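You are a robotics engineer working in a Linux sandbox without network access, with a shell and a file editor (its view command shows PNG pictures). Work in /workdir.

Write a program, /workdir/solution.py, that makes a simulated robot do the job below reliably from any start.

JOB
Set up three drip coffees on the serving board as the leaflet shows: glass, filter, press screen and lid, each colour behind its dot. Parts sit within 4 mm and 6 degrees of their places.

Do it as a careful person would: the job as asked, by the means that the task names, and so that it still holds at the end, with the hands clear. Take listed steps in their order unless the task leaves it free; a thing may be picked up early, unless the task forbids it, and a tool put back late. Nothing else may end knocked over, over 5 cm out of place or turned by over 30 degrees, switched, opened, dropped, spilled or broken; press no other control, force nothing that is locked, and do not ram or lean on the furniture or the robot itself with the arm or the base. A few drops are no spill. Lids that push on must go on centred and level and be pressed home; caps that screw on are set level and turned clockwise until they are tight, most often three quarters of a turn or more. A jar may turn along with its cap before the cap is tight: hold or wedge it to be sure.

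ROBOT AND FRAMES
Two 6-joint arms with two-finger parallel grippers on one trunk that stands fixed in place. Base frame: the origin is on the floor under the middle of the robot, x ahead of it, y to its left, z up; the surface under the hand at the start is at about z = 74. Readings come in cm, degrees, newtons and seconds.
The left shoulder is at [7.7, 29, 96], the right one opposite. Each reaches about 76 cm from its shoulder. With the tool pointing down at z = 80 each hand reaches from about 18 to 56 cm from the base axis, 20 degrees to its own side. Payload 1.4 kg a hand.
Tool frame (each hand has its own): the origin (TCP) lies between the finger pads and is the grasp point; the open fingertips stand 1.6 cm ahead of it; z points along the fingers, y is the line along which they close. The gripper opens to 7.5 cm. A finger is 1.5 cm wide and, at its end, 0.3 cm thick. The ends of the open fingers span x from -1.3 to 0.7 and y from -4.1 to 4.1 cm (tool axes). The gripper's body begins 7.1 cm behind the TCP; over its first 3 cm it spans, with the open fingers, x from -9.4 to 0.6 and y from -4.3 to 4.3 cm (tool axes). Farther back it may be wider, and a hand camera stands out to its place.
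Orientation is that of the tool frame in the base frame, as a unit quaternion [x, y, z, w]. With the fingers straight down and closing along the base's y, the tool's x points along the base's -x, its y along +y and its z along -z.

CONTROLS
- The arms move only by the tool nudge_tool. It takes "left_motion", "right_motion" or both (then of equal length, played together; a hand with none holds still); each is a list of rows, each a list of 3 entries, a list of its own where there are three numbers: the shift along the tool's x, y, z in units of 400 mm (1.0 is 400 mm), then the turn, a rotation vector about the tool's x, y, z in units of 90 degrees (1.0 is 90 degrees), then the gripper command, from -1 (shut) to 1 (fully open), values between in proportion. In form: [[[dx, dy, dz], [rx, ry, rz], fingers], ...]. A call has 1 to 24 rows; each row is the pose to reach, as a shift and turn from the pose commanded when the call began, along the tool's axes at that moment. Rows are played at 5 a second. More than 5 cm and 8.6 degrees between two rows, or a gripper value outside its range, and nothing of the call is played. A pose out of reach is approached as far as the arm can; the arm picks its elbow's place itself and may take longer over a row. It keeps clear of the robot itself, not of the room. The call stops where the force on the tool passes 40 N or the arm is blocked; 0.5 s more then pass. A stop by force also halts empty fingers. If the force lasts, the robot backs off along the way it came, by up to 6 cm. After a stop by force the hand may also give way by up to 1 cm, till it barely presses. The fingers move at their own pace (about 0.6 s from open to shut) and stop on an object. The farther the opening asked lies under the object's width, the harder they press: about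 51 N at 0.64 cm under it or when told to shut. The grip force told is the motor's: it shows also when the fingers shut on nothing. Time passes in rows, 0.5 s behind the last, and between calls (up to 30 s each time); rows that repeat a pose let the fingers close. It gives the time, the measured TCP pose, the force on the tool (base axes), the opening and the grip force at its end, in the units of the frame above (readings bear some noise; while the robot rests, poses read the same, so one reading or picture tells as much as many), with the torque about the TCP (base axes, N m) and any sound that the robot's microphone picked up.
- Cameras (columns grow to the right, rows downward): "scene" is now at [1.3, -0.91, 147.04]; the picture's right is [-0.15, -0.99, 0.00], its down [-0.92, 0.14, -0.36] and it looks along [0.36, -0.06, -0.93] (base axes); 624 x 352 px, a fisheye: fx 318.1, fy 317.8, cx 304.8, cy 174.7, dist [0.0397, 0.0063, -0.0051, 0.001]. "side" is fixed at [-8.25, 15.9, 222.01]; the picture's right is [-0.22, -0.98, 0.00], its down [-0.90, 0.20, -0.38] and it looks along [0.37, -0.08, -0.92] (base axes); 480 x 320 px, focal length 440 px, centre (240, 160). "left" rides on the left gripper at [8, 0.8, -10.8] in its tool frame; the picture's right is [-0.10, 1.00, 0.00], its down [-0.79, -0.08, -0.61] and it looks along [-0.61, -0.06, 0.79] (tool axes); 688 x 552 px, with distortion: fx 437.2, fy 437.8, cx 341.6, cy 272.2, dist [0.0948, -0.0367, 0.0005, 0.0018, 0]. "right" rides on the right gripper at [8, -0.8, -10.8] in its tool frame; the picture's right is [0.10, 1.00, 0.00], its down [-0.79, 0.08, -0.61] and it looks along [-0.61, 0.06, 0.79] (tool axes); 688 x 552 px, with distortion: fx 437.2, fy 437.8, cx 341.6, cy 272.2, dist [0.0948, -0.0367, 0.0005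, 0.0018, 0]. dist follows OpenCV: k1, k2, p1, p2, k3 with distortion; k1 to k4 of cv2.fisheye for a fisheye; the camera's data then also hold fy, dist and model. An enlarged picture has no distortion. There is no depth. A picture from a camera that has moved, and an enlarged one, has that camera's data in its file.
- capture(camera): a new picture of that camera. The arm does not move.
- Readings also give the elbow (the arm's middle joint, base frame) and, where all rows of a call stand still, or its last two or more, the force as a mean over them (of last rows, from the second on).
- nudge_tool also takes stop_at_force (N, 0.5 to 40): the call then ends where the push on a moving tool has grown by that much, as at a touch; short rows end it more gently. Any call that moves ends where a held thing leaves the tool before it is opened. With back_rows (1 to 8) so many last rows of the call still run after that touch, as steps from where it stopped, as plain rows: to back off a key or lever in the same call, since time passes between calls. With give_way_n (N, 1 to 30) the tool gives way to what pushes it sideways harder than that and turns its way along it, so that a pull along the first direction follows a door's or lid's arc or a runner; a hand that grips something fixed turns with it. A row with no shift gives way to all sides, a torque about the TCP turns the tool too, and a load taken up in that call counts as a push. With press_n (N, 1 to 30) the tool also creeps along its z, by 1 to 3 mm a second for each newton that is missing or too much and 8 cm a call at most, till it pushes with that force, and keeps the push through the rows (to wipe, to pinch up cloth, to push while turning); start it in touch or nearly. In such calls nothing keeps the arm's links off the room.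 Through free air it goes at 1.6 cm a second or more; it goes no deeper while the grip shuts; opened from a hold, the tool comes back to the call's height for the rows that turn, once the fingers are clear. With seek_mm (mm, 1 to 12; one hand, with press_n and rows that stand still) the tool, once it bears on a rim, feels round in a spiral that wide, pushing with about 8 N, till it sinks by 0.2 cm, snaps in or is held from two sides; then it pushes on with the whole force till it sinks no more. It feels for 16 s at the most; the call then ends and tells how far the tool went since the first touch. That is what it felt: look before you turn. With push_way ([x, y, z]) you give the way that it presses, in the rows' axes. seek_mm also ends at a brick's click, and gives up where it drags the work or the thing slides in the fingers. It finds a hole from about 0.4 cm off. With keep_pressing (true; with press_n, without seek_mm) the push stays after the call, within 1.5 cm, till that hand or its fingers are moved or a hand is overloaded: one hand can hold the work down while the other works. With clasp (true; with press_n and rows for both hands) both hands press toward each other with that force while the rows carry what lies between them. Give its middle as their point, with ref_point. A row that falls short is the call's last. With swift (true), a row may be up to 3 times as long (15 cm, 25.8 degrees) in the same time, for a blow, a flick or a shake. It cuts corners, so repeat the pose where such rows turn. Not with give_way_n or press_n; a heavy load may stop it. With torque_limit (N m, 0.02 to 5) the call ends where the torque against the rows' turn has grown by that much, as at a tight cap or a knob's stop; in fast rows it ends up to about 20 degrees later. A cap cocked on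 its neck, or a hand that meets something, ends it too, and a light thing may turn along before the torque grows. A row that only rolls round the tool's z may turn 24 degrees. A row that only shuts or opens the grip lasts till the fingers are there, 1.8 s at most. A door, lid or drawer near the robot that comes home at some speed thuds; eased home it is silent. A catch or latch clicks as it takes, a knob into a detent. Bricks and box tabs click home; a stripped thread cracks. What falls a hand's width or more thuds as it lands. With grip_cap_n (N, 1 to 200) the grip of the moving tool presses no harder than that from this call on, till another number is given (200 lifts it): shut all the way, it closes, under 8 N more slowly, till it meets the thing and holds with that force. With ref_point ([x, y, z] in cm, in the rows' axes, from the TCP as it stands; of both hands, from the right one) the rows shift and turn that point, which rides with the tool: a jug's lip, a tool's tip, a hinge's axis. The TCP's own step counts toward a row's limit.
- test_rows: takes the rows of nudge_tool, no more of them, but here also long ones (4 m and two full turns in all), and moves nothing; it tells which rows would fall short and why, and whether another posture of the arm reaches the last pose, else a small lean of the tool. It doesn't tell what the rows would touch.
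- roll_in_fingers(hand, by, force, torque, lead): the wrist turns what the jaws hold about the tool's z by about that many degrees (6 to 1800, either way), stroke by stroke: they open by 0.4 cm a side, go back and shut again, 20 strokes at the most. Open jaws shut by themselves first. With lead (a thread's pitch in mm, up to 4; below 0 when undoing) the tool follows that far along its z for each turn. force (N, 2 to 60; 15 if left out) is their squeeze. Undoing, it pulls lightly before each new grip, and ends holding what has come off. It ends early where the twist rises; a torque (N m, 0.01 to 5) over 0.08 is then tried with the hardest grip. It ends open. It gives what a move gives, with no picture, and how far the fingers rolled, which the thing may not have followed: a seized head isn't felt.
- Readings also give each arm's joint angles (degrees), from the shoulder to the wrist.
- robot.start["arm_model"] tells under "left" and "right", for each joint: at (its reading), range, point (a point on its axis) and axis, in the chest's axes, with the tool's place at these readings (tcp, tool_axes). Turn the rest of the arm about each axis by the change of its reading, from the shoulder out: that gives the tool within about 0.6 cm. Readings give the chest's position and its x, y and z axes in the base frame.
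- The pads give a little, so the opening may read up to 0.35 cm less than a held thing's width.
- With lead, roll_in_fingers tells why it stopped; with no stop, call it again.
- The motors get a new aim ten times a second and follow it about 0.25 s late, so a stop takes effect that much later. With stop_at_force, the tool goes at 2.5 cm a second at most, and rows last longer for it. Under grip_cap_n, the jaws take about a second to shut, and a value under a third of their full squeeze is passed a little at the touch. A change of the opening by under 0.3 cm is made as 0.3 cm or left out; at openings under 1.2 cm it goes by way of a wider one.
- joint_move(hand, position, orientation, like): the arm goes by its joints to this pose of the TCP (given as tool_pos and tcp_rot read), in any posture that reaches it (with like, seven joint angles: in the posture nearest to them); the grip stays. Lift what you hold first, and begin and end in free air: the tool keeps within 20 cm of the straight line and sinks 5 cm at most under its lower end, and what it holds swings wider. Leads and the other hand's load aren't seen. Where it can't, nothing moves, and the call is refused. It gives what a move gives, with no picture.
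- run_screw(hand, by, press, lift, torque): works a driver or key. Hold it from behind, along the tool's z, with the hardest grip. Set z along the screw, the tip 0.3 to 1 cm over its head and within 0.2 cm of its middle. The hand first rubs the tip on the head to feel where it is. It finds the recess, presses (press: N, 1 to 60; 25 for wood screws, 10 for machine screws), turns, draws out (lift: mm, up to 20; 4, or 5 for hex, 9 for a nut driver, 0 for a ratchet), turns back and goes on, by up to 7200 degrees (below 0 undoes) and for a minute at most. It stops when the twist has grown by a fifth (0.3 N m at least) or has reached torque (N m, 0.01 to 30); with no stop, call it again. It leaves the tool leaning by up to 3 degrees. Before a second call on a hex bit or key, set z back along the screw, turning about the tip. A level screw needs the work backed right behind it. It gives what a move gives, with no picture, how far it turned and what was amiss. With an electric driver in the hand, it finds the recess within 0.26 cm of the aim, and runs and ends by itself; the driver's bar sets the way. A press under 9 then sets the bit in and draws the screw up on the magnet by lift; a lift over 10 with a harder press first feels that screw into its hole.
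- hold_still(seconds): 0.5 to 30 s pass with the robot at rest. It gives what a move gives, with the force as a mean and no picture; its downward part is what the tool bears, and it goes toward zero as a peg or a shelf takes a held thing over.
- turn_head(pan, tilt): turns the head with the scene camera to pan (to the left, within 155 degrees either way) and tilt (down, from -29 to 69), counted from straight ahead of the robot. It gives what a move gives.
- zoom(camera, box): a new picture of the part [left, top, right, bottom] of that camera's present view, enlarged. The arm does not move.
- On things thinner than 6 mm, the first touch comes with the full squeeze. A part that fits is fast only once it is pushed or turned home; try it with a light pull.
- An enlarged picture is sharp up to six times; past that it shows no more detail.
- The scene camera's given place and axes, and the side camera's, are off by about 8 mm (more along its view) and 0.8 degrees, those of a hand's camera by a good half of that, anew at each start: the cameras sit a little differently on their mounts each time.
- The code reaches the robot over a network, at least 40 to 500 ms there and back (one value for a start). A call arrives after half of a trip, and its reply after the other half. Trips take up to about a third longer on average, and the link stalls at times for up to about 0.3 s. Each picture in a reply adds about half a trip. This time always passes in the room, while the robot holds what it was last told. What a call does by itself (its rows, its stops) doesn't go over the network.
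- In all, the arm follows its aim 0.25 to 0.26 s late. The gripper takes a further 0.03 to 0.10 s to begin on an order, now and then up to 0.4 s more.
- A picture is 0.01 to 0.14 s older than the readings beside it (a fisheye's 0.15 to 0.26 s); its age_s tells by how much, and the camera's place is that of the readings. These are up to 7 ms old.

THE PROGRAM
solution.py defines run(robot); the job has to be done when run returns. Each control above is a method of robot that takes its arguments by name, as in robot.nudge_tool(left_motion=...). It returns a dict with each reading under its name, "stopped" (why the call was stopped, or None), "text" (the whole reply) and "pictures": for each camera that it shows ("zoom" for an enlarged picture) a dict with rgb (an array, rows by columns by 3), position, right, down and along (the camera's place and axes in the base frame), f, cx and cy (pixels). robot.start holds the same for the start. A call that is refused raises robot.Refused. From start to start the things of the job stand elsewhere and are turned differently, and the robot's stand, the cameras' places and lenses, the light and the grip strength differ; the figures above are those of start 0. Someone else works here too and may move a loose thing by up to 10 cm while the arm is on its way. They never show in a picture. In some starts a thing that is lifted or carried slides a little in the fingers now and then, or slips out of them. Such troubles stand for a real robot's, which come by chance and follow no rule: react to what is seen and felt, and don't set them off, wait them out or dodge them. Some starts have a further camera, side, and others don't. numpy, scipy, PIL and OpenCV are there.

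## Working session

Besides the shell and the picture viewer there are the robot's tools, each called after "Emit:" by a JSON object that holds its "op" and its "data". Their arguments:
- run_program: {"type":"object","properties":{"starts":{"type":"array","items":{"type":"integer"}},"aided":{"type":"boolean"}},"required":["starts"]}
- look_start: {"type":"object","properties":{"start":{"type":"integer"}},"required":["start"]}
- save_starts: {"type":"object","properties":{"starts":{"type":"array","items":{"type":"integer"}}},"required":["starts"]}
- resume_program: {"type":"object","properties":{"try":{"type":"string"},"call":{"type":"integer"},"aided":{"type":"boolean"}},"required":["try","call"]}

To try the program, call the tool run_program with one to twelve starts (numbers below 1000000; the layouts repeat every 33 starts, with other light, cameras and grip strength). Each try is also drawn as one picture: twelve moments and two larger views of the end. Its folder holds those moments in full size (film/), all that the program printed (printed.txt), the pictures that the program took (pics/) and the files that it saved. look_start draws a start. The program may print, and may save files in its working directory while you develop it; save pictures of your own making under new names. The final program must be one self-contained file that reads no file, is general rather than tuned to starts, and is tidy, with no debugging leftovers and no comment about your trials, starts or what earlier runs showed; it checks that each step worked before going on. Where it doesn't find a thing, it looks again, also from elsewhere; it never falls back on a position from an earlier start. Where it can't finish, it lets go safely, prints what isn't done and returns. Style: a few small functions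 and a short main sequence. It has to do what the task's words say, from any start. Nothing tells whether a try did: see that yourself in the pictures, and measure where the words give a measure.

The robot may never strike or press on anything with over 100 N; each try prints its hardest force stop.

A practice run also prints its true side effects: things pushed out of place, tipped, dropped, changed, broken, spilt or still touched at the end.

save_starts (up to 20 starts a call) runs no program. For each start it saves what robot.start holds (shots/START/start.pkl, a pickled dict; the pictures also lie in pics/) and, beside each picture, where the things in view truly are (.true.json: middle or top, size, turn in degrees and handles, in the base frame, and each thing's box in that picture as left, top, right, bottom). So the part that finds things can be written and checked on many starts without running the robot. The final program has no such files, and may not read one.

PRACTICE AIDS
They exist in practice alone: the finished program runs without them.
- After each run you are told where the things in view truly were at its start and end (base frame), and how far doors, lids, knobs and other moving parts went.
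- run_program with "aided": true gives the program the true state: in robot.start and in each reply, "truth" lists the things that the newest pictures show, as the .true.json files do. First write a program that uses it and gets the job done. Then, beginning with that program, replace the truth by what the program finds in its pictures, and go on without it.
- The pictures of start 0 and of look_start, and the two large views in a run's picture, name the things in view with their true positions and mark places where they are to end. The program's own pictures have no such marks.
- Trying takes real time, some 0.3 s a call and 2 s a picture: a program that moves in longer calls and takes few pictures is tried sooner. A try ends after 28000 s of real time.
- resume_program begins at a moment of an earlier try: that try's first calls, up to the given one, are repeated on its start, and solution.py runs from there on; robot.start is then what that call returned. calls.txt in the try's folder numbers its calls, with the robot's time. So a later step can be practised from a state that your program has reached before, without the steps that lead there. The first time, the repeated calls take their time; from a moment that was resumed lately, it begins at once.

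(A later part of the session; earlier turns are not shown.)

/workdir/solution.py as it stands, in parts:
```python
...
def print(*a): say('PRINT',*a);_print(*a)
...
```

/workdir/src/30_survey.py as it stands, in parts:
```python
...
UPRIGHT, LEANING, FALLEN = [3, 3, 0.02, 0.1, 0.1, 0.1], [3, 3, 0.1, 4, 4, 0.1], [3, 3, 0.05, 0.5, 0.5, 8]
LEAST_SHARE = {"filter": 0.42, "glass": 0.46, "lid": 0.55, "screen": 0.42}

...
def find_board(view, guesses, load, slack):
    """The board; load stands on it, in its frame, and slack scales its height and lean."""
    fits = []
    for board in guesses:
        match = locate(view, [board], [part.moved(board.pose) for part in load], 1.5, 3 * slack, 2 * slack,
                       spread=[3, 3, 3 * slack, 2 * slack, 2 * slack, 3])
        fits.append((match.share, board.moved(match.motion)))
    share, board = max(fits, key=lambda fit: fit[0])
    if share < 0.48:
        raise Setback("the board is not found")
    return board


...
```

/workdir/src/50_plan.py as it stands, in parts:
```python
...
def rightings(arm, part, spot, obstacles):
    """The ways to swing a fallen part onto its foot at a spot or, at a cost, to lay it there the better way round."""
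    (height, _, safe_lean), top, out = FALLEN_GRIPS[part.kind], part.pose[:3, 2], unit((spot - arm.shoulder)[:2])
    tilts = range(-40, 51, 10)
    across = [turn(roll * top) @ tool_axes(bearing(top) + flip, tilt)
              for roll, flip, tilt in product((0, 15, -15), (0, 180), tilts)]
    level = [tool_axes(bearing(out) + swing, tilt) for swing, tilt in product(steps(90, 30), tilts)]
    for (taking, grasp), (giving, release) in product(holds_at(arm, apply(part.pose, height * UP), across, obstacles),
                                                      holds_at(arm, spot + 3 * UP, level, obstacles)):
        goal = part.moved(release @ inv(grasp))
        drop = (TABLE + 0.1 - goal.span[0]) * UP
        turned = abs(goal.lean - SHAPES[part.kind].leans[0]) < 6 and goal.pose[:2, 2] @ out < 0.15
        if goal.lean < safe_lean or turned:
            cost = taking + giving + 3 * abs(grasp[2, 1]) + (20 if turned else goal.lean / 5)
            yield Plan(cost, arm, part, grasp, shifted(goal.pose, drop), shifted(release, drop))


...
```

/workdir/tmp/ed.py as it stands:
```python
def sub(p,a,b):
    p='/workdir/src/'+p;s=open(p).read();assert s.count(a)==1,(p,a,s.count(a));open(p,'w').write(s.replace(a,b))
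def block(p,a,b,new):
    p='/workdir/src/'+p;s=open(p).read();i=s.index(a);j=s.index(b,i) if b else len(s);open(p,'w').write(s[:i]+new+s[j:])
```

```bash
cd /workdir; cat src/60_hands.py src/70_job.py
```

```text
# ---------------------------------------------------------------- taking and placing

SQUEEZE, PLAY = 22, 0.35


def backward(pose):
    return unit(pose[:3, 0] * (1, 1, 0))


def misfit(part, seat):
    """How far a part is beside its seat, how far over it, and by how much it leans."""
    offset = apply(inv(seat), part.place)
    return norm(offset[:2]), offset[2], norm(lean_between(part.pose, seat))


def is_seated(part, seat):
    """Whether a part has sunk into its seat, whose walls then keep it within 0.25 cm of the middle."""
    aside, over, lean = misfit(part, seat)
    return aside < 0.8 and -0.8 < over < min(GRIPS[part.kind].dip - 0.27, 0.7) and lean < 4.5


def sight(arm, view, things, others, reach):
    """Find things of known place in a view, and correct the arm's pose by them."""
    others = [thing for thing in others if thing not in things] + ([arm.held.moved(arm.pose)] if arm.held else [])
    match = locate(view, things, others, reach, min(reach, 2.0), min(2 * reach, 6.0))
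    if match.share < 0.35 or not arm.correct(match.motion):
        raise Setback(f"the {things[0].kind} is not where it was")
    view.pose = inv(match.motion) @ view.pose


def holds(arm):
    return arm.held is not None and abs(arm.gap - grip_of(arm.held).width) < 0.6


def watch_hold(arm, others=(), doubts=(1.0, 3.0)):
    """Take a picture and measure in it how the held part lies in the fingers.

    The search widens by the doubts, in cm, and a wider one has to fit clearly better.
    """
    if not holds(arm):
        raise Setback(f"the {arm.held.kind} is not in the fingers")
    view = arm.look()
    pose, view.pose = view.pose, arm.mount
    others, match = [thing.moved(inv(arm.pose)) for thing in others], Match(np.eye(4), 0.0, 0.0)
    for doubt in doubts:
        if match.share < 0.52:
            wider = locate(view, [arm.held], others, doubt, 0.6 * doubt, 6 * doubt,
                           spread=[doubt / 2, 0.1, doubt / 2, 1.5, 6 * doubt, 1.5])
            match = wider if wider.merit > match.merit + 0.05 else match
    if match.share > 0.33:
        arm.held = arm.held.moved(match.motion)
    elif not others:
        raise Setback(f"the {arm.held.kind} cannot be made out in the fingers")
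    view.pose = pose
    return view


def rise(arm, height):
    arm.move(shifted(arm.pose, height * UP), pace=1.5)


def take(arm, part, grasp, things):
    """Grasp a part, on the table or on a stack, and lift it."""
    usual_error, grip = arm.error, grip_of(part)
    column = [thing for thing in things[::-1] if thing not in beside(part.place, things)]
    above = part.span[1] + 4.3 - grasp[2, 3]
    room = clearance(hand_balls(grip.wide), grasp, [thing for thing in things if thing is not part])
    arm.opening = grip.wide if room > 1 else grip.narrow
    arm.move(*route(arm, shifted(grasp, above * UP + 3 * backward(grasp)), things))
    view = arm.look()
    sight(arm, view, column, things, 3.5)
    if part.colour and shown_colour(view, part) != part.colour:
        raise Setback(f"the {part.kind} has another colour")
    above = max(above - 2.5, (arm.pose - grasp)[2, 3] - 1)
    arm.move(shifted(grasp, above * UP), shifted(grasp, 1.2 * UP), pace=1.5)
    sight(arm, arm.look(), column, things, 0.6)
    arm.settle(grasp, 0.18)
    if apart(arm.pose, grasp)[0] > 0.6:
        raise Setback(f"the fingers did not get round the {part.kind}")
    arm.set_fingers(0, grip_cap_n=SQUEEZE)
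    _, _, axis, foot = (inv(arm.pose) @ part.pose)[:3].T
    arm.held = replace(part, pose=pose_of(foot * (1, 0, 1), turn((0, bearing(axis[[2, 0]]), 0))))
    arm.source = part.pose, grasp, arm.error
    if not holds(arm):
        raise Setback(f"the fingers missed the {part.kind}")
    rise(arm, max(3, grip.dip + 1))
    arm.error = usual_error


def carrying_pose(arm, release, seat, height):
    """The tool pose, near the planned one, that has the held part square over its seat."""
    part = arm.held.moved(release)
    return about(part.place, turn(lean_between(part.pose, seat)), seat[:3, 3] + height * UP - part.place) @ release


def lower_into(arm, seat, release, base, things):
    """Line the held part up with its seat by the things of base, lower it, and tell if it got there."""
    dip, reach = GRIPS[arm.held.kind].dip, 3.5
    for _ in range(5):
        sight(arm, watch_hold(arm), base, things, reach)
        goal, reach = carrying_pose(arm, release, seat, dip + 1.0), 0.6
        distance, angle = apart(arm.pose, goal)
        if distance < 0.4 and angle < 2:
            break
        arm.move(goal, pace=1.5)
    else:
        raise Setback(f"the {arm.held.kind} cannot be lined up")
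    arm.settle(carrying_pose(arm, release, seat, dip + 0.3), 0.13)
    arm.settle(carrying_pose(arm, release, seat, 0.08), 0.25)
    sight(arm, watch_hold(arm, base, (0.1, 1.0)), base, things, 0.3)
    part = arm.held.moved(arm.pose)
    if is_seated(part, shifted(seat, 0.15 * UP)) and misfit(part, seat)[0] < PLAY:
        arm.settle(carrying_pose(arm, release, seat, 0.08), 0.1)
    return is_seated(arm.held.moved(arm.pose), seat)


def let_go(arm):
    """Open the fingers and draw them clear; gives the part as it was left."""
    part, arm.held = arm.held.moved(arm.pose), None
    arm.set_fingers(grip_of(part).narrow)
    rise(arm, 4.5)
    return part


def put(arm, seat, release, base, things):
    """Set the held part into its seat; gives the part as the hand camera then sees it."""
    hover = GRIPS[arm.held.kind].dip + 3.5
    arm.move(*route(arm, shifted(carrying_pose(arm, release, seat, hover), 2 * backward(release)), things))
    for _ in range(3):
        if lower_into(arm, seat, release, base, things):
            break
        rise(arm, hover - 1)
    else:
        raise Setback(f"the {arm.held.kind} does not go into its place")
    part = let_go(arm)
    arm.move(shifted(arm.pose, 4 * backward(arm.pose)), pace=1.5)
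    view = arm.look()
    sight(arm, view, base, things + [part], 1.0)
    return part.moved(locate(view, [part], things, 0.6, 0.5, 3.0).motion)


def set_down(arm, place, release, things):
    """Leave the held part at a place that asks for no lining up."""
    rise(arm, 4)
    arm.move(*route(arm, carrying_pose(arm, release, place, 4), things))
    arm.move(*[carrying_pose(arm, release, place, height) for height in (2, 0.1)], pace=0.8)
    return let_go(arm)


def put_back(arm, things):
    """Return the held part to where it was taken from."""
    with suppress(Setback):
        watch_hold(arm, things)
    usual_error, (place, grasp, arm.error) = arm.error, arm.source
    set_down(arm, place, grasp, things)
    arm.error = usual_error


# ---------------------------------------------------------------- the job

ROUNDS, EASY = 30, 13
OFF_AXIS = {"glass": 0.38, "filter": 0.33, "screen": 0.42, "lid": 0.38}
RELAY_SPOTS = [pose_of((34, y, TABLE)) for y in (0, 7, -7, 14, -14)]


def toward(start, goal, limit):
    """An upright pose like start, shifted along the table toward the goal by limit cm at most."""
    way = (goal - start)[:3, 3] * (1, 1, 0)
    return shifted(start, unit(way) * min(norm(way), limit))


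class Bench:
    """What is known of the table: the board, the stack in each recess, and the loose parts."""

    def __init__(self, robot):
        self.head = Head(robot)
        self.arms = [Arm(robot, "left"), Arm(robot, "right")]
        self.board, self.colours, self.stacks, self.loose = None, [], [[], [], []], []
        self.misses, self.chance = 0, np.random.default_rng(0)

    @property
    def placed(self):
        return [part for stack in self.stacks for part in stack]

    @property
    def things(self):
        return [self.board] + self.placed + self.loose if self.board else []

    def wanted(self):
        return [(kind, colour if kind in COLOURED else "")
                for colour, stack in zip(self.colours, self.stacks) for kind in ORDER[len(stack):]]

    def open_stations(self, kind):
        return [station for station, stack in enumerate(self.stacks) if len(stack) == ORDER.index(kind)]

    def axis(self, station):
        return self.board.pose @ pose_of((*RECESSES[station], 0))

    def next_part(self, station):
        """The part that goes on a stack, as near the recess's axis as what bears it allows."""
        stack, axis = self.stacks[station], self.axis(station)
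        kind = ORDER[len(stack)]
        under = toward(stack[:2][-1].pose, axis, 0.12) if stack else axis
        return Thing(kind, shifted(under, GRIPS[kind].seat * UP), self.colours[station] if kind in COLOURED else "")

    def park(self, arms):
        for arm in arms:
            if apart(arm.pose, arm.rest)[0] > 5:
                arm.move(*route(arm, arm.rest, self.things, lowest=94))

    def make_way(self, worker):
        self.park([arm for arm in self.arms if arm is not worker])

    def clear_hands(self):
        """Put back what is held, and draw both hands off the table."""
        for arm in self.arms:
            if holds(arm):
                put_back(arm, self.things)
            elif arm.opening == 0:
                arm.held = None
                arm.set_fingers(min(arm.gap + 1.0, 7.5))
        self.park(self.arms)
        for arm in self.arms:
            if arm.mount is None:
                arm.calibrate()

    def read_board(self, views):
        guesses = board_guesses(views[0])
        if self.board is None:
            board = self.head.level(views, find_board(views[0], guesses, [], 1.0))
            self.colours = dot_colours(views[0], board)
        else:
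            load = [part.moved(inv(self.board.pose)) for part in self.placed]
            board = find_board(views[0], [self.board, *guesses], load, 0.02)
            self.stacks = [[part.moved(board.pose @ inv(self.board.pose)) for part in stack] for stack in self.stacks]
        self.board = board

    def read_stack(self, view, station):
        """Take a station's stack to be what the head sees; gives its top part if that is out of place."""
        stack = self.stacks[station]
        around = [thing for thing in [self.board] + self.placed if thing not in stack]
        while len(stack) < len(ORDER):
            stack.append(self.next_part(station))
        glass, cup, screen, lid = seen = [seen_at(view, part, around + stack[:k]) for k, part in enumerate(stack)]
        del stack[4 if lid else 3 if cup and screen else 2 if cup else 1 if glass else 0:]
        if not stack:
            return []
        top, seat = seen[len(stack) - 1], stack.pop().pose
        if not is_seated(top, seat) or misfit(top, self.axis(station))[0] > OFF_AXIS[top.kind]:
            return [top]
        stack.append(replace(top, pose=toward(seat, top.pose, 1.0)))
        return []

    def survey(self):
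        views = self.head.views((0, 14, -14)[self.misses // 2 % 3], [(50, y, 76) for y in (0, 38, -38)], 105)
        self.read_board(views)
        self.loose = [part for station in range(3) for part in self.read_stack(views[0], station)]
        self.loose += find_parts(views, self.missing(), self.things)
        if self.misses:
            self.loose += find_parts(views, self.missing(), self.things, fallen=True)

    def missing(self):
        wanted = self.wanted()
        for part in self.loose:
            wanted.remove((part.kind, part.colour))
        return wanted

    def plans(self, part, goal):
        return [plan for arm in self.arms for plan in plans_for(arm, part, goal, self.things)]

    def relays(self, part, goal):
        """Costs and plans that bring a part to a free spot from which it is easy to place, or stand it up there."""
        others = [thing for thing in self.things if thing is not part]
        for spot in RELAY_SPOTS:
            resting = Thing(part.kind, spot)
            if not stands_free(resting, others, 2.0):
                continue
            onward = min([plan.cost for plan in self.plans(resting, goal)], default=np.inf)
            plans = (self.plans(part, spot) if not part.fallen else
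                     [plan for arm in self.arms for plan in rightings(arm, part, resting.place, others)])
            if onward < EASY or part.fallen:
                yield from ((plan.cost + min(onward, EASY) + 3, plan, None) for plan in plans)

    def options(self, kind):
        """Plans with their stations: easy ones first, then hard ones and those by way of a relay spot.

        Far stations come before near ones. After misses chance has a say, so that other plans get a turn.
        """
        def ranked(options):
            return [option[1:] for option in sorted(options, key=lambda option: option[0]
                                                    + self.chance.uniform(0, 2 * max(self.misses - 1, 0)))]

        jobs = [(part, self.next_part(station).pose, station)
                for station in self.open_stations(kind)
                for part in self.loose if part.kind == kind and part.colour in ("", self.colours[station])]
        direct = [(plan.cost - 1.3 * abs(goal[1, 3] - 50 * np.sign(part.place[1] - self.board.place[1])), plan, station)
                  for part, goal, station in jobs if not part.fallen for plan in self.plans(part, goal)]
        yield from ranked(option for option in direct if option[1].cost < EASY)
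        yield from ranked([(plan.cost, plan, station) for _, plan, station in direct if plan.cost >= EASY]
                          + [option for part, goal, _ in jobs for option in self.relays(part, goal)])

    def search(self, arm, kind):
        """Look for parts of a kind anew with a hand camera, from where it sees along the board's far side."""
        self.make_way(arm)
        lookout = pose_of(self.board.place + (4, 19 * arm.side, 22), tool_axes(0, 22) @ turn(75 * arm.side * UP))
        arm.opening = 7.5
        arm.move(*route(arm, arm.within_reach(lookout), self.things))
        view = arm.look()
        sight(arm, view, self.placed + [self.board], self.loose, 3.5)
        doubted = [part for part in self.loose if part.kind == kind]
        self.loose = [part for part in self.loose if part not in doubted]
        self.loose += find_parts([view], [want for want in self.missing() if want[0] == kind], self.things)
        for part in doubted:
            if (kind, part.colour) in self.missing() and stands_free(part, self.loose, -1.2):
                self.loose.append(part)

    def choose(self, kind):
        """A plan that an arm can play; where there is none, or after misses, the hands look round first."""
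        for looker in [self.arms[self.misses % 2] if self.misses > 2 else None] + self.arms[::-1]:
            if looker:
                self.search(looker, kind)
            for plan, station in islice(self.options(kind), 40):
                self.make_way(plan.arm)
                if plan.arm.reaches(plan.grasp, plan.release):
                    return plan, station
        raise Setback(f"no {kind} is found within reach")

    def work(self):
        """Bring the parts of the first kind that is wanted to their places, or one to a relay spot."""
        kind = ORDER[min(len(stack) for stack in self.stacks)]
        while self.open_stations(kind):
            plan, station = self.choose(kind)
            take(plan.arm, plan.part, plan.grasp, self.things)
            self.loose.remove(plan.part)
            base = ([] if station is None else self.stacks[station][:2][::-1]) + [self.board]
            part = (set_down(plan.arm, plan.goal, plan.release, self.things) if plan.part.fallen
                    else put(plan.arm, plan.goal, plan.release, base, self.things))
            if station is None:
                self.loose.append(part)
                self.misses += 1
                return
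            if not is_seated(part, plan.goal):
                raise Setback(f"the {kind} does not look seated")
            self.stacks[station].append(replace(part, pose=plan.goal))
            self.misses = 0


def run(robot):
    bench = Bench(robot)
    for _ in range(ROUNDS):
        try:
            bench.clear_hands()
            bench.survey()
            if not bench.wanted():
                return
            bench.work()
        except (Setback, robot.Refused) as setback:
            print(f"Looking again: {setback}.")
            bench.misses += 1
            if bench.misses > 6:
                break
    with suppress(Setback, robot.Refused):
        bench.clear_hands()
    print("Not done:", ", ".join(f"{colour} {kind}".strip() for kind, colour in bench.wanted()) or "all of it")
```

```bash
cd /workdir; cat dev/debug.py dev/stop.py dev/drop.py dev/drop2.py; cat tmp/fall.sh; ls runs | tail -30; ls runs/029_start17; cat runs/029_start17/out.txt | head -40
```

```text
# ======== development wrapper
import pickle,traceback,time,sys
np.set_printoptions(precision=2,suppress=True,linewidth=200)
LOG=[];FITS=[];OUT=[];PICS=[];ARMS=[]
def say(*a): OUT.append(' '.join(str(x) for x in a))
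def rv(m): return Rotation.from_matrix(m[:3,:3]).as_rotvec(degrees=True)
class Proxy:
    def __init__(s,r): s.r=r;s.start=r.start;s.Refused=r.Refused;s.n=0
    def __getattr__(s,name):
        def f(**k):
            r=getattr(s.r,name)(**k);s.n+=1
            e={a:b for a,b in r.items() if a not in('pictures','arm_model')};e.update(n=s.n,name=name,args=k);LOG.append(e)
            for c,p in r.get('pictures',{}).items():
                p['id']=len(PICS);p['call']=s.n;PICS.append(dict(p,rgb=cv2.imencode('.jpg',p['rgb'],[1,97,cv2.IMWRITE_JPEG_SAMPLING_FACTOR,cv2.IMWRITE_JPEG_SAMPLING_FACTOR_444])[1]))
            if name=='nudge_tool':
                h='left' if 'left_motion' in k else 'right'
                say(f"{s.n:3d} t{r['t']:.0f} {h[0]} rows {len(k[h+'_motion'])}",np.array(r[h+'_tool_pos']),'F',np.array(r[h+'_ft_force']),'gap',r[h+'_finger_gap'],r[h+'_finger_force'],r['stopped'] or '','SHORT' if 'out of reach' in r['text'] else '',r.get('sound') or r.get('sounds') or '')
            return r
        return f
_locate=locate
def locate(view,things,others=(),*a,**k):
    m=_locate(view,things,others,*a,**k)
    who=sys._getframe(1).f_code.co_name
    FITS.append(dict(pic=view.picture['id'],pose=view.pose.copy(),free=np.packbits(view.free),things=[(t.kind,t.pose,t.colour,t.fallen) for t in things],others=[(t.kind,t.pose,t.colour,t.fallen) for t in others],a=a,k=k,match=tuple(m),who=who))
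    say(f"      fit{len(FITS)-1} {who} {things[0].kind} share {m.share:.2f} m {m.merit:.2f}",apply(m.motion,things[0].place)-things[0].place,rv(m.motion).round(1))
    return m
_correct=Arm.correct
def correct(self,motion):
    ok=_correct(self,motion);say('        err',self.error[:3,3],rv(self.error).round(1),'' if ok else 'REJECTED');return ok
Arm.correct=correct
SIGHTS=[]
_sight=sight
def sight(arm,view,things,others,reach):
    _sight(arm,view,things,others,reach)
    SIGHTS.append(dict(call=view.picture['call'],fit=len(FITS)-1,arm=arm.name,pose=arm.pose,who=sys._getframe(1).f_code.co_name,reach=reach,things=[(t.kind,t.pose,t.colour,t.fallen) for t in things],held=arm.held and (arm.held.kind,arm.pose@arm.held.pose,arm.held.colour)))
_take=take
def take(arm,part,grasp,*a):
    say('TAKE',arm.name,part.kind,part.colour,part.place,'FALLEN %.0f to %.0f'%(part.lean,bearing(part.pose[:3,2])) if part.fallen else '','tilt %.0f'%np.degrees(np.arccos(-grasp[2,2])),'head %.0f'%bearing(grasp[:3,2]));return _take(arm,part,grasp,*a)
_put=put
def put(arm,seat,release,*a):
    say('PUT',seat[:3,3],'head %.0f'%bearing(release[:3,2]));p=_put(arm,seat,release,*a)
    if p is not None: say('  placed',apply(inv(seat),p.place),lean_between(seat,p.pose).round(1))
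    return p
_sd=set_down
def set_down(arm,place,release,*a):
    say('SETDOWN',place[:3,3],'lean %.0f'%Thing('glass',place).lean,'tilt %.0f'%np.degrees(np.arccos(-release[2,2])),'head %.0f'%bearing(release[:3,2]),'y %.0f'%bearing(release[:3,1]));return _sd(arm,place,release,*a)
_lower=lower_into
def lower_into(arm,seat,*a):
    ok=_lower(arm,seat,*a);p=arm.held.moved(arm.pose);say('  at release',apply(inv(seat),p.place),lean_between(seat,p.pose).round(1),'' if ok else 'NOT SEATED');return ok
_survey=Bench.survey
def survey(self):
    _survey(self);say('SURVEY',self.board.place,[len(x) for x in self.stacks],[apply(inv(self.axis(i)),x[-1].place)[:2] for i,x in enumerate(self.stacks) if x],'missing',self.missing(),'off-table',[(p.kind,p.place,round(misfit(p,np.eye(4))[2])) for p in self.loose if p.place[2]>74.5 or misfit(p,np.eye(4))[2]>3])
Bench.survey=survey
_print=print
def print(*a): say('PRINT',*a);_print(*a)
_run=run
def run(robot):
    t0=time.process_time();P=Proxy(robot)
    try: _run(P)
    except Exception: say(traceback.format_exc());_print(traceback.format_exc()[-400:])
    _print('calls',P.n,'pics',len(PICS),'cpu %.0f'%(time.process_time()-t0))
    pickle.dump(dict(log=LOG,fits=FITS,pics=PICS,sights=SIGHTS),open('log.pkl','wb'));open('out.txt','w').write('\n'.join(OUT)+'\n')

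# ---- practice: end once a righted part has been placed
class Enough(BaseException): pass
RIGHTED=[];_sd2=set_down;_take2=take
def set_down(arm,place,*a):
    p=_sd2(arm,place,*a);RIGHTED.append(p);return p
def take(arm,part,*a):
    if not part.fallen and any(norm((part.place-p.place)[:2])<7 and p.kind==part.kind for p in RIGHTED): _print('STANDS at',part.place);raise Enough()
    return _take2(arm,part,*a)
_run2=_run
def _run(P):
    try: _run2(P)
    except Enough: pass

# ---- practice: let go of knobbed parts on the way
_put2=put;DROPS=[];RNG=None
def put(arm,seat,release,base,things):
    global RNG
    if RNG is None: RNG=np.random.default_rng(int(abs(arm.robot.start['left_tool_pos'][0])*1000)+DROP_SEED)
    if arm.held.kind in KNOBBED and len(DROPS)<4 and RNG.random()<0.6:
        hover=GRIPS[arm.held.kind].dip+3.5
        poses=steps_along([arm.pose,*route(arm,shifted(carrying_pose(arm,release,seat,hover),2*backward(release)),things)],4,7)
        k=min(int(RNG.integers(2,7)),len(poses)-2);rows=arm.rows(poses[:k+2]);R=rows[arm.name+'_motion']
        for r in R[k:]: r[2]=0.0
        arm.note(arm.robot.nudge_tool(**rows));DROPS.append(k);say('PRINT DROP',arm.held.kind,k,arm.pose[:3,3])
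        arm.held=None;arm.opening=3.75
        raise Setback('dropped on purpose')
    return _put2(arm,seat,release,base,things)
DROP_SEED=1

# ---- practice: let go of glasses or filters on the way, then stop
_put2=put;DROPS=[];RNG=None;KIND=None
class Enough(Exception): pass
def put(arm,seat,release,base,things):
    global RNG,KIND
    if RNG is None:
        RNG=np.random.default_rng(int(abs(arm.robot.start['left_tool_pos'][0])*1000)+DROP_SEED);KIND=('glass','filter')[int(RNG.integers(2))]
    if arm.held.kind==KIND:
        hover=GRIPS[arm.held.kind].dip+3.5
        poses=steps_along([arm.pose,*route(arm,shifted(carrying_pose(arm,release,seat,hover),2*backward(release)),things)],4,7)
        k=min(int(RNG.integers(2,7)),len(poses)-2);rows=arm.rows(poses[:k+1]);R=rows[arm.name+'_motion']
        for r in R[k-1:]: r[2]=1.0
        arm.note(arm.robot.nudge_tool(**rows));DROPS.append(k);say('PRINT DROP',arm.held.kind,k,arm.pose[:3,3]);_print('DROP',arm.held.kind,k,(arm.pose@arm.held.pose)[:3,3])
        arm.held=None;arm.opening=7.5
        raise Setback('dropped on purpose')
    return _put2(arm,seat,release,base,things)
_work=Bench.work
def work(self):
    if len(DROPS)>=3 or len(DROPS) and any(k==KIND for k,c in self.missing()): raise Enough()
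    _work(self)
Bench.work=work
DROP_SEED=1
grep -vE "find_board|seen_at" runs/$1/out.txt | awk '/FALLEN/{p=1} p' | cut -c1-${3:-150} | head -${2:-70}
020_start3
021_start9
022_start4
023_start4
024_start10
024_start13
024_start14
024_start15
024_start16
024_start17
024_start25
024_start27
024_start30
024_start31
024_start32
024_start5
025_start0
025_start1
025_start10
025_start11
025_start2
025_start3
025_start4
025_start6
025_start7
025_start9
026_start3
027_start9
028_start7
029_start17
calls.txt
film
film.png
log.pkl
out.txt
pics
printed.txt
solution.py
  1 t499 r rows 23 [ 22.07 -47.93  97.88] F [-2.   3.2 -2.7] gap 7.52 0.1   
  2 t502 l rows 5 [22.41 47.11 97.72] F [ 0.2 -0.9 -0.4] gap 7.48 0.0   
      fit0 calibrate fingers share 0.70 m 0.69 [-0.28  0.04 -0.1 ] [-0.3 -0.3  0.4]
  4 t504 r rows 5 [ 22.07 -47.94  97.89] F [-0.7  0.8 -0.2] gap 7.52 0.1   
      fit1 calibrate fingers share 0.65 m 0.64 [ 0.18 -0.28 -0.09] [ 0.3 -0.1 -0. ]
      fit2 find_board board share 0.21 m 0.20 [ 0.69 -0.65 -0.57] [0.3 0.  1. ]
      fit3 find_board board share 0.44 m 0.44 [1.22 0.05 0.88] [-0.  -0.6  0.8]
      fit4 find_board board share 0.44 m 0.44 [-0.37  0.36  0.88] [-0.  -0.6  0.8]
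      fit5 find_board board share 0.21 m 0.21 [ 0.55  0.04 -0.94] [ 0.4  1.2 -0. ]
PRINT Looking again: the board is not found.
      fit6 find_board board share 0.21 m 0.21 [0.02 0.6  0.46] [ 0.  -0.4  0.9]
      fit7 find_board board share 0.44 m 0.44 [1.21 0.05 0.89] [-0.  -0.6  0.8]
      fit8 find_board board share 0.44 m 0.44 [-0.38  0.36  0.89] [-0.  -0.6  0.8]
      fit9 find_board board share 0.23 m 0.22 [ 0.6   0.07 -0.84] [-0.4 -0.1 -1.2]
PRINT Looking again: the board is not found.
      fit10 find_board board share 0.14 m 0.12 [-1.14  0.42  2.57] [-0.2  0.7  0.4]
      fit11 find_board board share 0.45 m 0.45 [0.66 0.05 0.92] [ 0.1 -0.5  0.8]
      fit12 find_board board share 0.45 m 0.45 [-0.54  0.28  0.92] [ 0.1 -0.5  0.8]
      fit13 find_board board share 0.18 m 0.18 [-0.31  0.28  0.31] [-0.3  0.5  0.4]
PRINT Looking again: the board is not found.
      fit14 find_board board share 0.13 m 0.11 [-0.93  0.29  2.38] [0.5 1.2 0.5]
      fit15 find_board board share 0.45 m 0.45 [0.66 0.05 0.93] [ 0.1 -0.6  0.8]
      fit16 find_board board share 0.45 m 0.45 [-0.55  0.28  0.93] [ 0.1 -0.6  0.8]
      fit17 find_board board share 0.18 m 0.17 [-0.47  0.29  0.36] [-1.5  1.1 -0.3]
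PRINT Looking again: the board is not found.
      fit18 find_board board share 0.12 m 0.12 [0.1  0.22 0.21] [-0.4  0.6 -0.1]
      fit19 find_board board share 0.45 m 0.33 [ 1.34 -0.16  0.88] [-0.1 -0.6 -8.2]
      fit20 find_board board share 0.45 m 0.44 [-0.53  0.3   0.89] [-0.2 -0.5  0.8]
      fit21 find_board board share 0.17 m 0.17 [-0.03  0.07 -0.19] [1.  0.1 1.1]
PRINT Looking again: the board is not found.
      fit22 find_board board share 0.11 m 0.11 [-0.03 -0.05  0.08] [-0.3  0.3  0.1]
      fit23 find_board board share 0.45 m 0.33 [ 1.34 -0.16  0.88] [-0.1 -0.6 -8.2]
      fit24 find_board board share 0.45 m 0.45 [-0.53  0.31  0.88] [-0.2 -0.5  0.8]
      fit25 find_board board share 0.17 m 0.17 [-0.53 -0.13  0.41] [0.5 1.2 0.8]
PRINT Looking again: the board is not found.
      fit26 find_board board share 0.12 m 0.12 [0.63 0.24 0.03] [-0.2  0.7  1. ]
      fit27 find_board board share 0.45 m 0.44 [1.21 0.05 0.89] [ 0.  -0.6  0.8]
      fit28 find_board board share 0.45 m 0.44 [-0.38  0.36  0.89] [ 0.  -0.6  0.8]
      fit29 find_board board share 0.21 m 0.20 [ 0.6   0.04 -0.71] [-0.8 -0.6 -1. ]
PRINT Looking again: the board is not found.
```

```bash
cd /workdir; python3 - <<'E'
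exec(open('tmp/ed.py').read())
sub('src/30_survey.py','LEAST_SHARE = {"filter": 0.42,','LEAST_SHARE = {"board": 0.48, "filter": 0.42,')
sub('src/30_survey.py','if share < 0.48:','if share < LEAST_SHARE["board"]:')
E
echo "LEAST_SHARE['board']=0.3" >> dev/stop.py; ./build.sh; cat dev/stop.py >> solution.py; python3 -c "import solution"; sh tmp/fall.sh 027_start9 60
```

```text
TAKE right glass  [34.07  8.87 76.4 ] FALLEN 86 to -117 tilt 50 head 63
 74 t206 r rows 23 [31.45  2.84 85.61] F [-3.  -3.3  1.6] gap 7.46 0.0   
      fit93 sight glass share 0.50 m 0.43 [-0.99 -0.01 -1.72] [-10.8   6.5   1.9]
        err [-0.73 -0.69 -0.62] [ 2.3 -0.  -2.2] REJECTED
PRINT Looking again: the glass is not where it was.
 76 t212 r rows 24 [ 24.07 -45.67  98.57] F [-3.4  1.8 -3.1] gap 7.46 0.1   
 77 t214 r rows 2 [ 22.78 -47.38  98.56] F [ 1.7 -0.4 -0.7] gap 7.46 0.1   
SURVEY [48.71 -8.42 74.01] [0, 1, 1] [array([ 0.06, -0.07]), array([0.16, 0.12])] missing [] off-table [('glass', array([34.21,  8.81, 76.39]), 86)]
TAKE left glass  [34.21  8.81 76.39] FALLEN 86 to -117 tilt 30 head 63
 84 t251 l rows 24 [32.7  13.11 86.23] F [-2.3  3.8  0.8] gap 7.46 0.0   
 85 t253 l rows 6 [34.25  8.2  84.33] F [ 3.8 -3.4 -0.7] gap 7.46 0.0   
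      fit123 sight glass share 0.54 m 0.54 [-0.88 -0.12 -0.05] [-0.8 -0.5  0.5]
        err [ 0.46 -0.14  0.02] [ 1.1 -0.8  3.1] 
 87 t255 l rows 8 [32.23  5.65 78.73] F [0.  0.1 1.9] gap 7.46 0.0   
      fit124 sight glass share 0.52 m 0.51 [0.27 0.06 0.12] [-0.3  0.1  0.3]
        err [ 0.16 -0.2  -0.12] [ 1.4 -1.   2.8] 
 89 t257 l rows 3 [32.3   5.81 77.52] F [ 2.5 -4.1 -1.7] gap 7.46 0.1   
 90 t258 l rows 2 [32.31  5.46 77.66] F [-1.5  2.2  0.3] gap 7.46 0.0   
 91 t260 l rows 5 [32.24  5.44 77.61] F [-0.4  1.1 -0.6] gap 5.47 20.3   
 92 t262 l rows 3 [32.31  5.32 80.4 ] F [-1.9  4.1 -0.7] gap 5.47 21.3   
SETDOWN [33.77 -6.7  74.33] lean 6 tilt 50 head -53 y 37
 93 t263 l rows 4 [32.32  5.26 84.38] F [ 1.8 -4.3 -3. ] gap 5.47 20.2   
 94 t267 l rows 18 [33.73 -5.78 82.49] F [-0.8  1.7  0.3] gap 5.47 21.2   
 95 t269 l rows 7 [34.25 -6.54 78.75] F [-1.5  3.   2.9] gap 5.47 21.0   
 96 t271 l rows 5 [34.25 -6.53 78.77] F [ 1.3 -0.2  0.7] gap 7.46 0.1   
 97 t272 l rows 4 [34.31 -6.51 83.38] F [ 3.4 -4.  -2.7] gap 7.46 0.0   
 98 t278 l rows 24 [26.99 43.14 96.73] F [-3.2 -2.5 -2.3] gap 7.46 0.1   
 99 t279 l rows 4 [22.44 48.09 98.09] F [-3.3 -3.1 -2.5] gap 7.46 0.1   
SURVEY [48.71 -8.42 74.01] [0, 1, 1] [array([ 0.06, -0.07]), array([0.16, 0.12])] missing [] off-table []
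103 t296 r rows 24 [ 53.41 -26.89  96.81] F [-8.7 -2.9 -3.7] gap 7.46 0.0   
      fit154 sight glass share 0.61 m 0.61 [-0.2   0.2  -0.08] [ 0.8 -0.9 -0.1]
        err [-0.18 -0.61 -0.33] [ 1.5  0.8 -2.1] 
105 t302 r rows 24 [ 23.01 -47.29  98.38] F [ 2.3 -0.9  1.6] gap 7.46 0.1   
106 t303 r rows 1 [ 22.09 -47.33  98.27] F [ 0.8 -0.2  0.6] gap 7.46 0.1   Traceback (most recent call last):
  File "<stdin>", line 2, in <module>
  File "<string>", line 2, in sub
FileNotFoundError: [Errno 2] No such file or directory: '/workdir/src/src/30_survey.py'
```

Emit:
{"op": "resume_program", "data": {"try": "024_start17", "call": 254}}

```text
start 17: the program ran to its end; ended at 530 s after 34 calls; force stops 0; side effects: none; picture: runs/030_start17/film.png
truly, at the start (base frame, cm): coffee glass middle [39.7, 16.0, 77.8], turned -29.0 degrees; coffee filter middle [39.2, 43.3, 76.9], turned -89.0 degrees; press screen middle [36.7, -3.1, 75.6], turned -94.0 degrees; filter lid middle [46.7, -29.0, 75.4], turned -108.0 degrees; coffee glass middle [49.5, 28.5, 77.8], turned -87.0 degrees; coffee filter middle [70.6, 37.4, 76.9], turned -111.0 degrees; press screen middle [49.2, -14.3, 75.6], turned -68.0 degrees; filter lid middle [64.9, -27.1, 75.4], turned -72.0 degrees; coffee glass middle [50.7, 38.2, 77.8], turned -94.0 degrees; coffee filter middle [68.9, 53.2, 76.9], turned -120.0 degrees; press screen middle [58.4, -16.3, 75.6], turned -62.0 degrees; filter lid middle [67.8, -37.3, 75.4], turned -63.0 degrees
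truly, at the end (base frame, cm): coffee glass middle [54.6, -3.5, 79.0], turned -56.0 degrees; coffee filter middle [54.6, 17.5, 85.0], turned -128.0 degrees; press screen middle [54.7, 17.6, 86.1], turned -64.0 degrees; filter lid middle [46.7, -29.0, 75.4], turned -108.0 degrees; coffee glass middle [54.7, 6.9, 79.0], turned -115.0 degrees; coffee filter middle [54.6, 6.9, 85.0], turned -143.0 degrees; press screen middle [50.0, -14.2, 75.4], turned 46.0 degrees; filter lid middle [64.9, -27.1, 75.4], turned -72.0 degrees; coffee glass middle [54.7, 17.4, 79.0], turned -119.0 degrees; coffee filter middle [54.6, -3.4, 85.0], turned 157.0 degrees; press screen middle [54.4, -21.4, 75.6], turned -68.0 degrees; filter lid middle [67.8, -37.3, 75.4], turned -63.0 degrees
Looking again: the board is not found.
Looking again: the board is not found.
Looking again: the board is not found.
Looking again: the board is not found.
Looking again: the board is not found.
Looking again: the board is not found.
Looking again: the board is not found.
Not done: all of it
calls 34 pics 27 cpu 10
```

```bash
cd /workdir; cat tmp/ed.py; python3 - <<'E'
exec(open('tmp/ed.py').read())
sub('30_survey.py','LEAST_SHARE = {"filter": 0.42,','LEAST_SHARE = {"board": 0.48, "filter": 0.42,')
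sub('30_survey.py','if share < 0.48:','if share < LEAST_SHARE["board"]:')
E
./build.sh; cat dev/stop.py >> solution.py; python3 -c "import solution; print(solution.LEAST_SHARE)"; cat dev/show.py
```

```text
def sub(p,a,b):
    p='/workdir/src/'+p;s=open(p).read();assert s.count(a)==1,(p,a,s.count(a));open(p,'w').write(s.replace(a,b))
def block(p,a,b,new):
    p='/workdir/src/'+p;s=open(p).read();i=s.index(a);j=s.index(b,i) if b else len(s);open(p,'w').write(s[:i]+new+s[j:])
{'board': 0.3, 'filter': 0.42, 'glass': 0.46, 'lid': 0.55, 'screen': 0.42}
exec(open('/workdir/dev/lib.py').read())
D=loadrun(sys.argv[1]);cols=int(sys.argv[2]);full=sys.argv[3]!='c'
mont([showfit(D,int(i),scale=float(sys.argv[3]) if full else 1,full=full) for i in sys.argv[4:]],cols,'/workdir/tmp/m.png')
```

Emit:
{"op": "resume_program", "data": {"try": "024_start17", "call": 254}}

```text
start 17: the program ran to its end; ended at 651 s after 66 calls; force stops 0; side effects: none; picture: runs/031_start17/film.png
truly, at the start (base frame, cm): coffee glass middle [39.7, 16.0, 77.8], turned -29.0 degrees; coffee filter middle [39.2, 43.3, 76.9], turned -89.0 degrees; press screen middle [36.7, -3.1, 75.6], turned -94.0 degrees; filter lid middle [46.7, -29.0, 75.4], turned -108.0 degrees; coffee glass middle [49.5, 28.5, 77.8], turned -87.0 degrees; coffee filter middle [70.6, 37.4, 76.9], turned -111.0 degrees; press screen middle [49.2, -14.3, 75.6], turned -68.0 degrees; filter lid middle [64.9, -27.1, 75.4], turned -72.0 degrees; coffee glass middle [50.7, 38.2, 77.8], turned -94.0 degrees; coffee filter middle [68.9, 53.2, 76.9], turned -120.0 degrees; press screen middle [58.4, -16.3, 75.6], turned -62.0 degrees; filter lid middle [67.8, -37.3, 75.4], turned -63.0 degrees
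truly, at the end (base frame, cm): coffee glass middle [54.6, -3.5, 79.0], turned -56.0 degrees; coffee filter middle [54.6, 17.5, 85.0], turned -128.0 degrees; press screen middle [54.7, 17.6, 86.1], turned -64.0 degrees; filter lid middle [46.7, -29.0, 75.4], turned -108.0 degrees; coffee glass middle [54.7, 6.9, 79.0], turned -115.0 degrees; coffee filter middle [54.6, 6.9, 85.0], turned -143.0 degrees; press screen middle [34.0, 12.8, 75.6], turned 80.0 degrees; filter lid middle [64.9, -27.1, 75.4], turned -72.0 degrees; coffee glass middle [54.7, 17.4, 79.0], turned -119.0 degrees; coffee filter middle [54.6, -3.4, 85.0], turned 157.0 degrees; press screen middle [54.7, 6.9, 86.1], turned -43.0 degrees; filter lid middle [67.8, -37.3, 75.4], turned -63.0 degrees
Looking again: no screen is found within reach.
STANDS at [33.62 13.43 74.  ]
calls 66 pics 23 cpu 41
```

```bash
cd /workdir; python3 dev/show.py runs/027_start9 2 1 93 123
```

```text
(no output)
```

View /workdir/tmp/m.png

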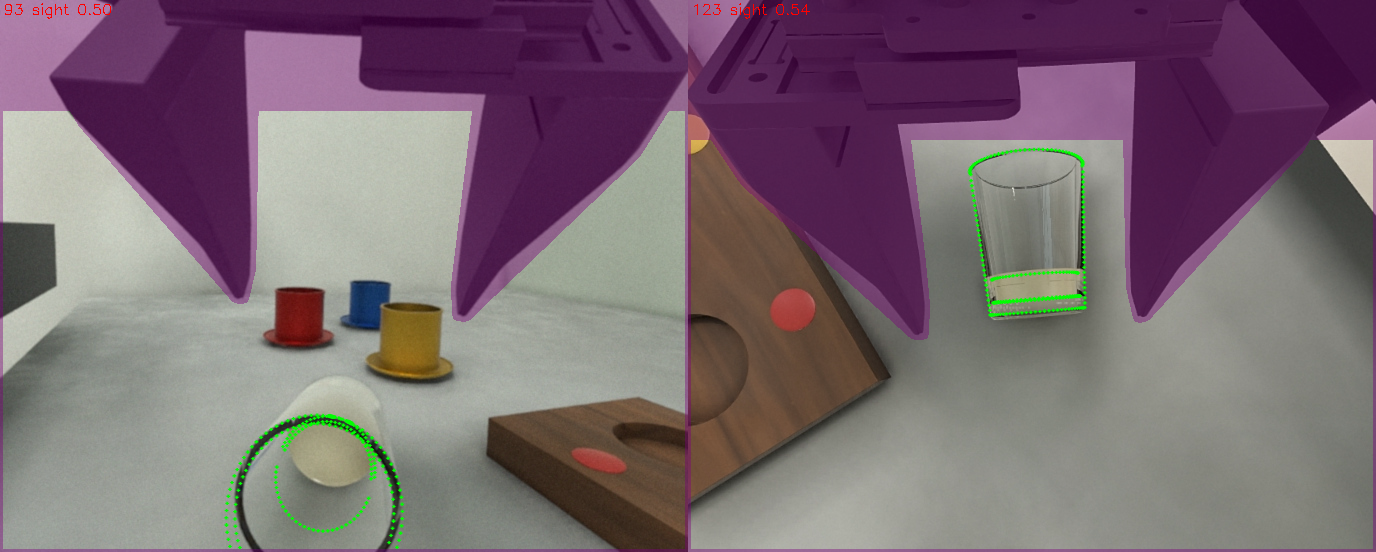

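```bash
cd /workdir; python3 - <<'E'
exec(open('tmp/ed.py').read())
sub('50_plan.py','''            cost = taking + giving + 3 * abs(grasp[2, 1]) + (20 if turned else goal.lean / 5)
''','''            slant = 3 * abs(grasp[2, 1]) + 12 * max(-grasp[2, 0] - 0.55, 0)
            cost = taking + giving + slant + (20 if turned else goal.lean / 5)
''')
E
./build.sh; cat dev/stop.py >> solution.py; grep -E "TAKE|PUT|SETDOWN|release|placed|PRINT|SURVEY|SHORT" runs/031_start17/out.txt | cut -c1-200
```

```text
SURVEY [53.55  7.96 74.  ] [3, 2, 2] [array([0.13, 0.12]), array([ 0.  , -0.07]), array([0.  , 0.09])] missing [('screen', '')] off-table []
TAKE right screen  [ 54.59 -20.32  74.  ]  tilt 42 head 11
PUT [54.55  7.98 84.5 ] head 38
  at release [-0.03 -0.07  0.18] [ 0.2 -0.   0. ] 
  placed [-0.04 -0.13  0.05] [ 0.4 -0.1  0. ]
PRINT Looking again: no screen is found within reach.
SURVEY [53.58  7.98 73.98] [3, 3, 2] [array([0.13, 0.12]), array([ 0.01, -0.1 ]), array([-0.01,  0.09])] missing [] off-table [('screen', array([ 50.11, -11.73,  76.26]), 123)]
TAKE right screen  [ 50.11 -11.73  76.26] FALLEN 123 to -94 tilt 40 head 86
SETDOWN [33.9  13.84 75.25] lean 33 tilt 50 head 58 y 148
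SURVEY [53.52  7.97 74.  ] [3, 3, 2] [array([0.13, 0.13]), array([ 0.04, -0.1 ]), array([-0.  ,  0.09])] missing [] off-table []
```

Emit:
{"op": "resume_program", "data": {"try": "024_start15", "call": 196}}

```text
start 15: the program ran to its end; ended at 618 s after 110 calls; force stops 0; side effects: none; picture: runs/032_start15/film.png
truly, at the start (base frame, cm): coffee glass middle [33.0, 20.4, 77.8], turned 177.0 degrees; coffee filter middle [40.8, 55.2, 76.9], turned -103.0 degrees; press screen middle [40.1, -8.8, 75.6], turned -68.0 degrees; filter lid middle [41.0, -34.5, 75.4], turned -108.0 degrees; coffee glass middle [57.1, 34.0, 77.8], turned -22.0 degrees; coffee filter middle [54.9, 44.1, 76.9], turned -90.0 degrees; press screen middle [60.4, -7.7, 75.6], turned -85.0 degrees; filter lid middle [62.2, -19.8, 75.4], turned -91.0 degrees; coffee glass middle [44.3, 41.0, 77.8], turned -103.0 degrees; coffee filter middle [53.6, 55.6, 76.9], turned -112.0 degrees; press screen middle [46.8, -21.0, 75.6], turned -81.0 degrees; filter lid middle [54.3, -33.4, 75.4], turned -28.0 degrees
truly, at the end (base frame, cm): coffee glass middle [49.9, 1.4, 79.0], turned 163.0 degrees; coffee filter middle [49.6, 22.3, 85.0], turned -152.0 degrees; press screen middle [33.5, 7.1, 75.6], turned -61.0 degrees; filter lid middle [41.0, -34.5, 75.4], turned -108.0 degrees; coffee glass middle [49.7, 22.4, 79.0], turned -37.0 degrees; coffee filter middle [49.7, 12.0, 85.0], turned -129.0 degrees; press screen middle [49.7, 12.1, 86.1], turned -63.0 degrees; filter lid middle [62.2, -19.8, 75.4], turned -91.0 degrees; coffee glass middle [49.7, 12.0, 79.0], turned -141.0 degrees; coffee filter middle [49.7, 1.5, 85.0], turned -173.0 degrees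; press screen middle [49.6, 22.2, 86.1], turned -41.0 degrees; filter lid middle [54.3, -33.4, 75.4], turned -28.0 degrees
Looking again: no screen is found within reach.
STANDS at [33.61  7.75 74.  ]
calls 110 pics 35 cpu 66
```

Emit:
{"op": "resume_program", "data": {"try": "024_start30", "call": 246}}

```text
start 30: the program ran to its end; ended at 763 s after 103 calls; force stops 0; side effects: none; picture: runs/033_start30/film.png
truly, at the start (base frame, cm): coffee glass middle [37.2, 12.0, 77.8], turned -94.0 degrees; coffee filter middle [39.9, 33.2, 76.9], turned -119.0 degrees; press screen middle [41.7, -25.5, 75.6], turned -109.0 degrees; filter lid middle [38.7, -40.5, 75.4], turned -83.0 degrees; coffee glass middle [61.1, 18.7, 77.8], turned -80.0 degrees; coffee filter middle [65.3, 28.9, 76.9], turned -106.0 degrees; press screen middle [54.3, -24.9, 75.6], turned -92.0 degrees; filter lid middle [66.2, -33.3, 75.4], turned -16.0 degrees; coffee glass middle [38.9, 20.5, 77.8], turned -92.0 degrees; coffee filter middle [58.2, 46.3, 76.9], turned -63.0 degrees; press screen middle [49.6, -31.7, 75.6], turned 165.0 degrees; filter lid middle [52.1, -49.7, 75.4], turned -55.0 degrees
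truly, at the end (base frame, cm): coffee glass middle [54.7, -13.5, 79.0], turned -126.0 degrees; coffee filter middle [54.7, 7.4, 85.0], turned -149.0 degrees; press screen middle [54.7, 7.5, 86.1], turned -75.0 degrees; filter lid middle [38.7, -40.5, 75.4], turned -83.0 degrees; coffee glass middle [54.8, 7.5, 79.0], turned -93.0 degrees; coffee filter middle [54.8, -3.0, 85.0], turned -139.0 degrees; press screen middle [54.9, -2.9, 86.1], turned -67.0 degrees; filter lid middle [66.2, -33.3, 75.4], turned -16.0 degrees; coffee glass middle [54.8, -3.1, 79.0], turned -112.0 degrees; coffee filter middle [54.7, -13.5, 85.0], turned -157.0 degrees; press screen middle [48.8, -24.8, 75.4], turned 151.0 degrees; filter lid middle [52.1, -49.7, 75.4], turned -55.0 degrees
Looking again: no screen is found within reach.
Looking again: the screen is not where it was.
Looking again: the screen is not where it was.
Looking again: no screen is found within reach.
Looking again: the screen is not where it was.
Looking again: the right arm did not get there (out of reach).
Looking again: the screen is not where it was.
Not done: red lid, yellow lid, screen, blue lid
calls 103 pics 44 cpu 211
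```

Emit:
{"op": "resume_program", "data": {"try": "024_start31", "call": 290}}

```text
start 31: the program ran to its end; ended at 686 s after 34 calls; force stops 0; side effects: none; picture: runs/034_start31/film.png
truly, at the start (base frame, cm): coffee glass middle [36.4, 16.1, 77.8], turned -81.0 degrees; coffee filter middle [37.6, 33.3, 76.9], turned 142.0 degrees; press screen middle [35.2, -24.2, 75.6], turned -106.0 degrees; filter lid middle [45.8, -39.1, 75.4], turned -83.0 degrees; coffee glass middle [52.4, 13.6, 77.8], turned -147.0 degrees; coffee filter middle [58.5, 24.8, 76.9], turned -94.0 degrees; press screen middle [58.2, -28.8, 75.6], turned -83.0 degrees; filter lid middle [59.7, -43.3, 75.4], turned -96.0 degrees; coffee glass middle [46.6, 22.6, 77.8], turned -96.0 degrees; coffee filter middle [58.4, 36.2, 76.9], turned 47.0 degrees; press screen middle [33.3, -34.5, 75.6], turned -64.0 degrees; filter lid middle [69.4, -52.0, 75.4], turned 50.0 degrees
truly, at the end (base frame, cm): coffee glass middle [49.8, -18.4, 79.0], turned -125.0 degrees; coffee filter middle [49.6, 2.6, 85.0], turned 104.0 degrees; press screen middle [49.8, -7.9, 86.1], turned -91.0 degrees; filter lid middle [49.7, 2.6, 88.7], turned -33.0 degrees; coffee glass middle [49.8, -8.1, 79.0], turned 157.0 degrees; coffee filter middle [49.7, -8.0, 85.0], turned -129.0 degrees; press screen middle [49.8, -18.5, 86.1], turned -70.0 degrees; filter lid middle [50.2, -38.5, 75.4], turned -91.0 degrees; coffee glass middle [49.6, 2.4, 79.0], turned -121.0 degrees; coffee filter middle [49.7, -18.4, 85.0], turned -38.0 degrees; press screen middle [49.7, 2.6, 86.1], turned -18.0 degrees; filter lid middle [69.3, -51.8, 75.4], turned 51.0 degrees
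Looking again: the board is not where it was.
STANDS at [ 71.56 -53.82  74.  ]
calls 34 pics 13 cpu 38
```

Emit:
{"op": "resume_program", "data": {"try": "024_start27", "call": 227}}

```text
start 27: the program ran to its end; ended at 672 s after 139 calls; force stops 0; side effects: none; picture: runs/035_start27/film.png
truly, at the start (base frame, cm): coffee glass middle [41.9, 15.0, 77.8], turned -83.0 degrees; coffee filter middle [39.7, 39.6, 76.9], turned -141.0 degrees; press screen middle [43.4, -23.2, 75.6], turned -173.0 degrees; filter lid middle [44.3, -43.1, 75.4], turned -92.0 degrees; coffee glass middle [62.1, 18.9, 77.8], turned -101.0 degrees; coffee filter middle [59.0, 29.3, 76.9], turned -79.0 degrees; press screen middle [55.8, -26.0, 75.6], turned -103.0 degrees; filter lid middle [56.7, -35.7, 75.4], turned -106.0 degrees; coffee glass middle [43.1, 26.9, 77.8], turned 149.0 degrees; coffee filter middle [54.9, 48.0, 76.9], turned 28.0 degrees; press screen middle [41.2, -34.9, 75.6], turned -57.0 degrees; filter lid middle [70.2, -46.5, 75.4], turned -72.0 degrees; serving board middle [53.7, -3.0, 75.1], turned -90.0 degrees
truly, at the end (base frame, cm): coffee glass middle [54.9, -13.5, 79.0], turned -115.0 degrees; coffee filter middle [54.9, 7.6, 85.0], turned 179.0 degrees; press screen middle [34.2, -14.4, 75.6], turned 133.0 degrees; filter lid middle [44.3, -43.1, 75.4], turned -92.0 degrees; coffee glass middle [54.8, 7.5, 79.0], turned -115.0 degrees; coffee filter middle [54.6, -3.1, 85.0], turned -111.0 degrees; press screen middle [54.8, -3.1, 86.1], turned 158.0 degrees; filter lid middle [56.7, -35.7, 75.4], turned -106.0 degrees; coffee glass middle [54.8, -3.2, 79.0], turned 120.0 degrees; coffee filter middle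 [54.9, -13.4, 85.0], turned -66.0 degrees; press screen middle [54.8, -13.6, 86.1], turned -35.0 degrees; filter lid middle [70.2, -46.5, 75.4], turned -72.0 degrees
Looking again: the screen is not where it was.
Looking again: the screen is not where it was.
Looking again: the screen is not where it was.
Looking again: the screen is not where it was.
STANDS at [ 34.35 -14.41  74.  ]
calls 139 pics 51 cpu 68
```

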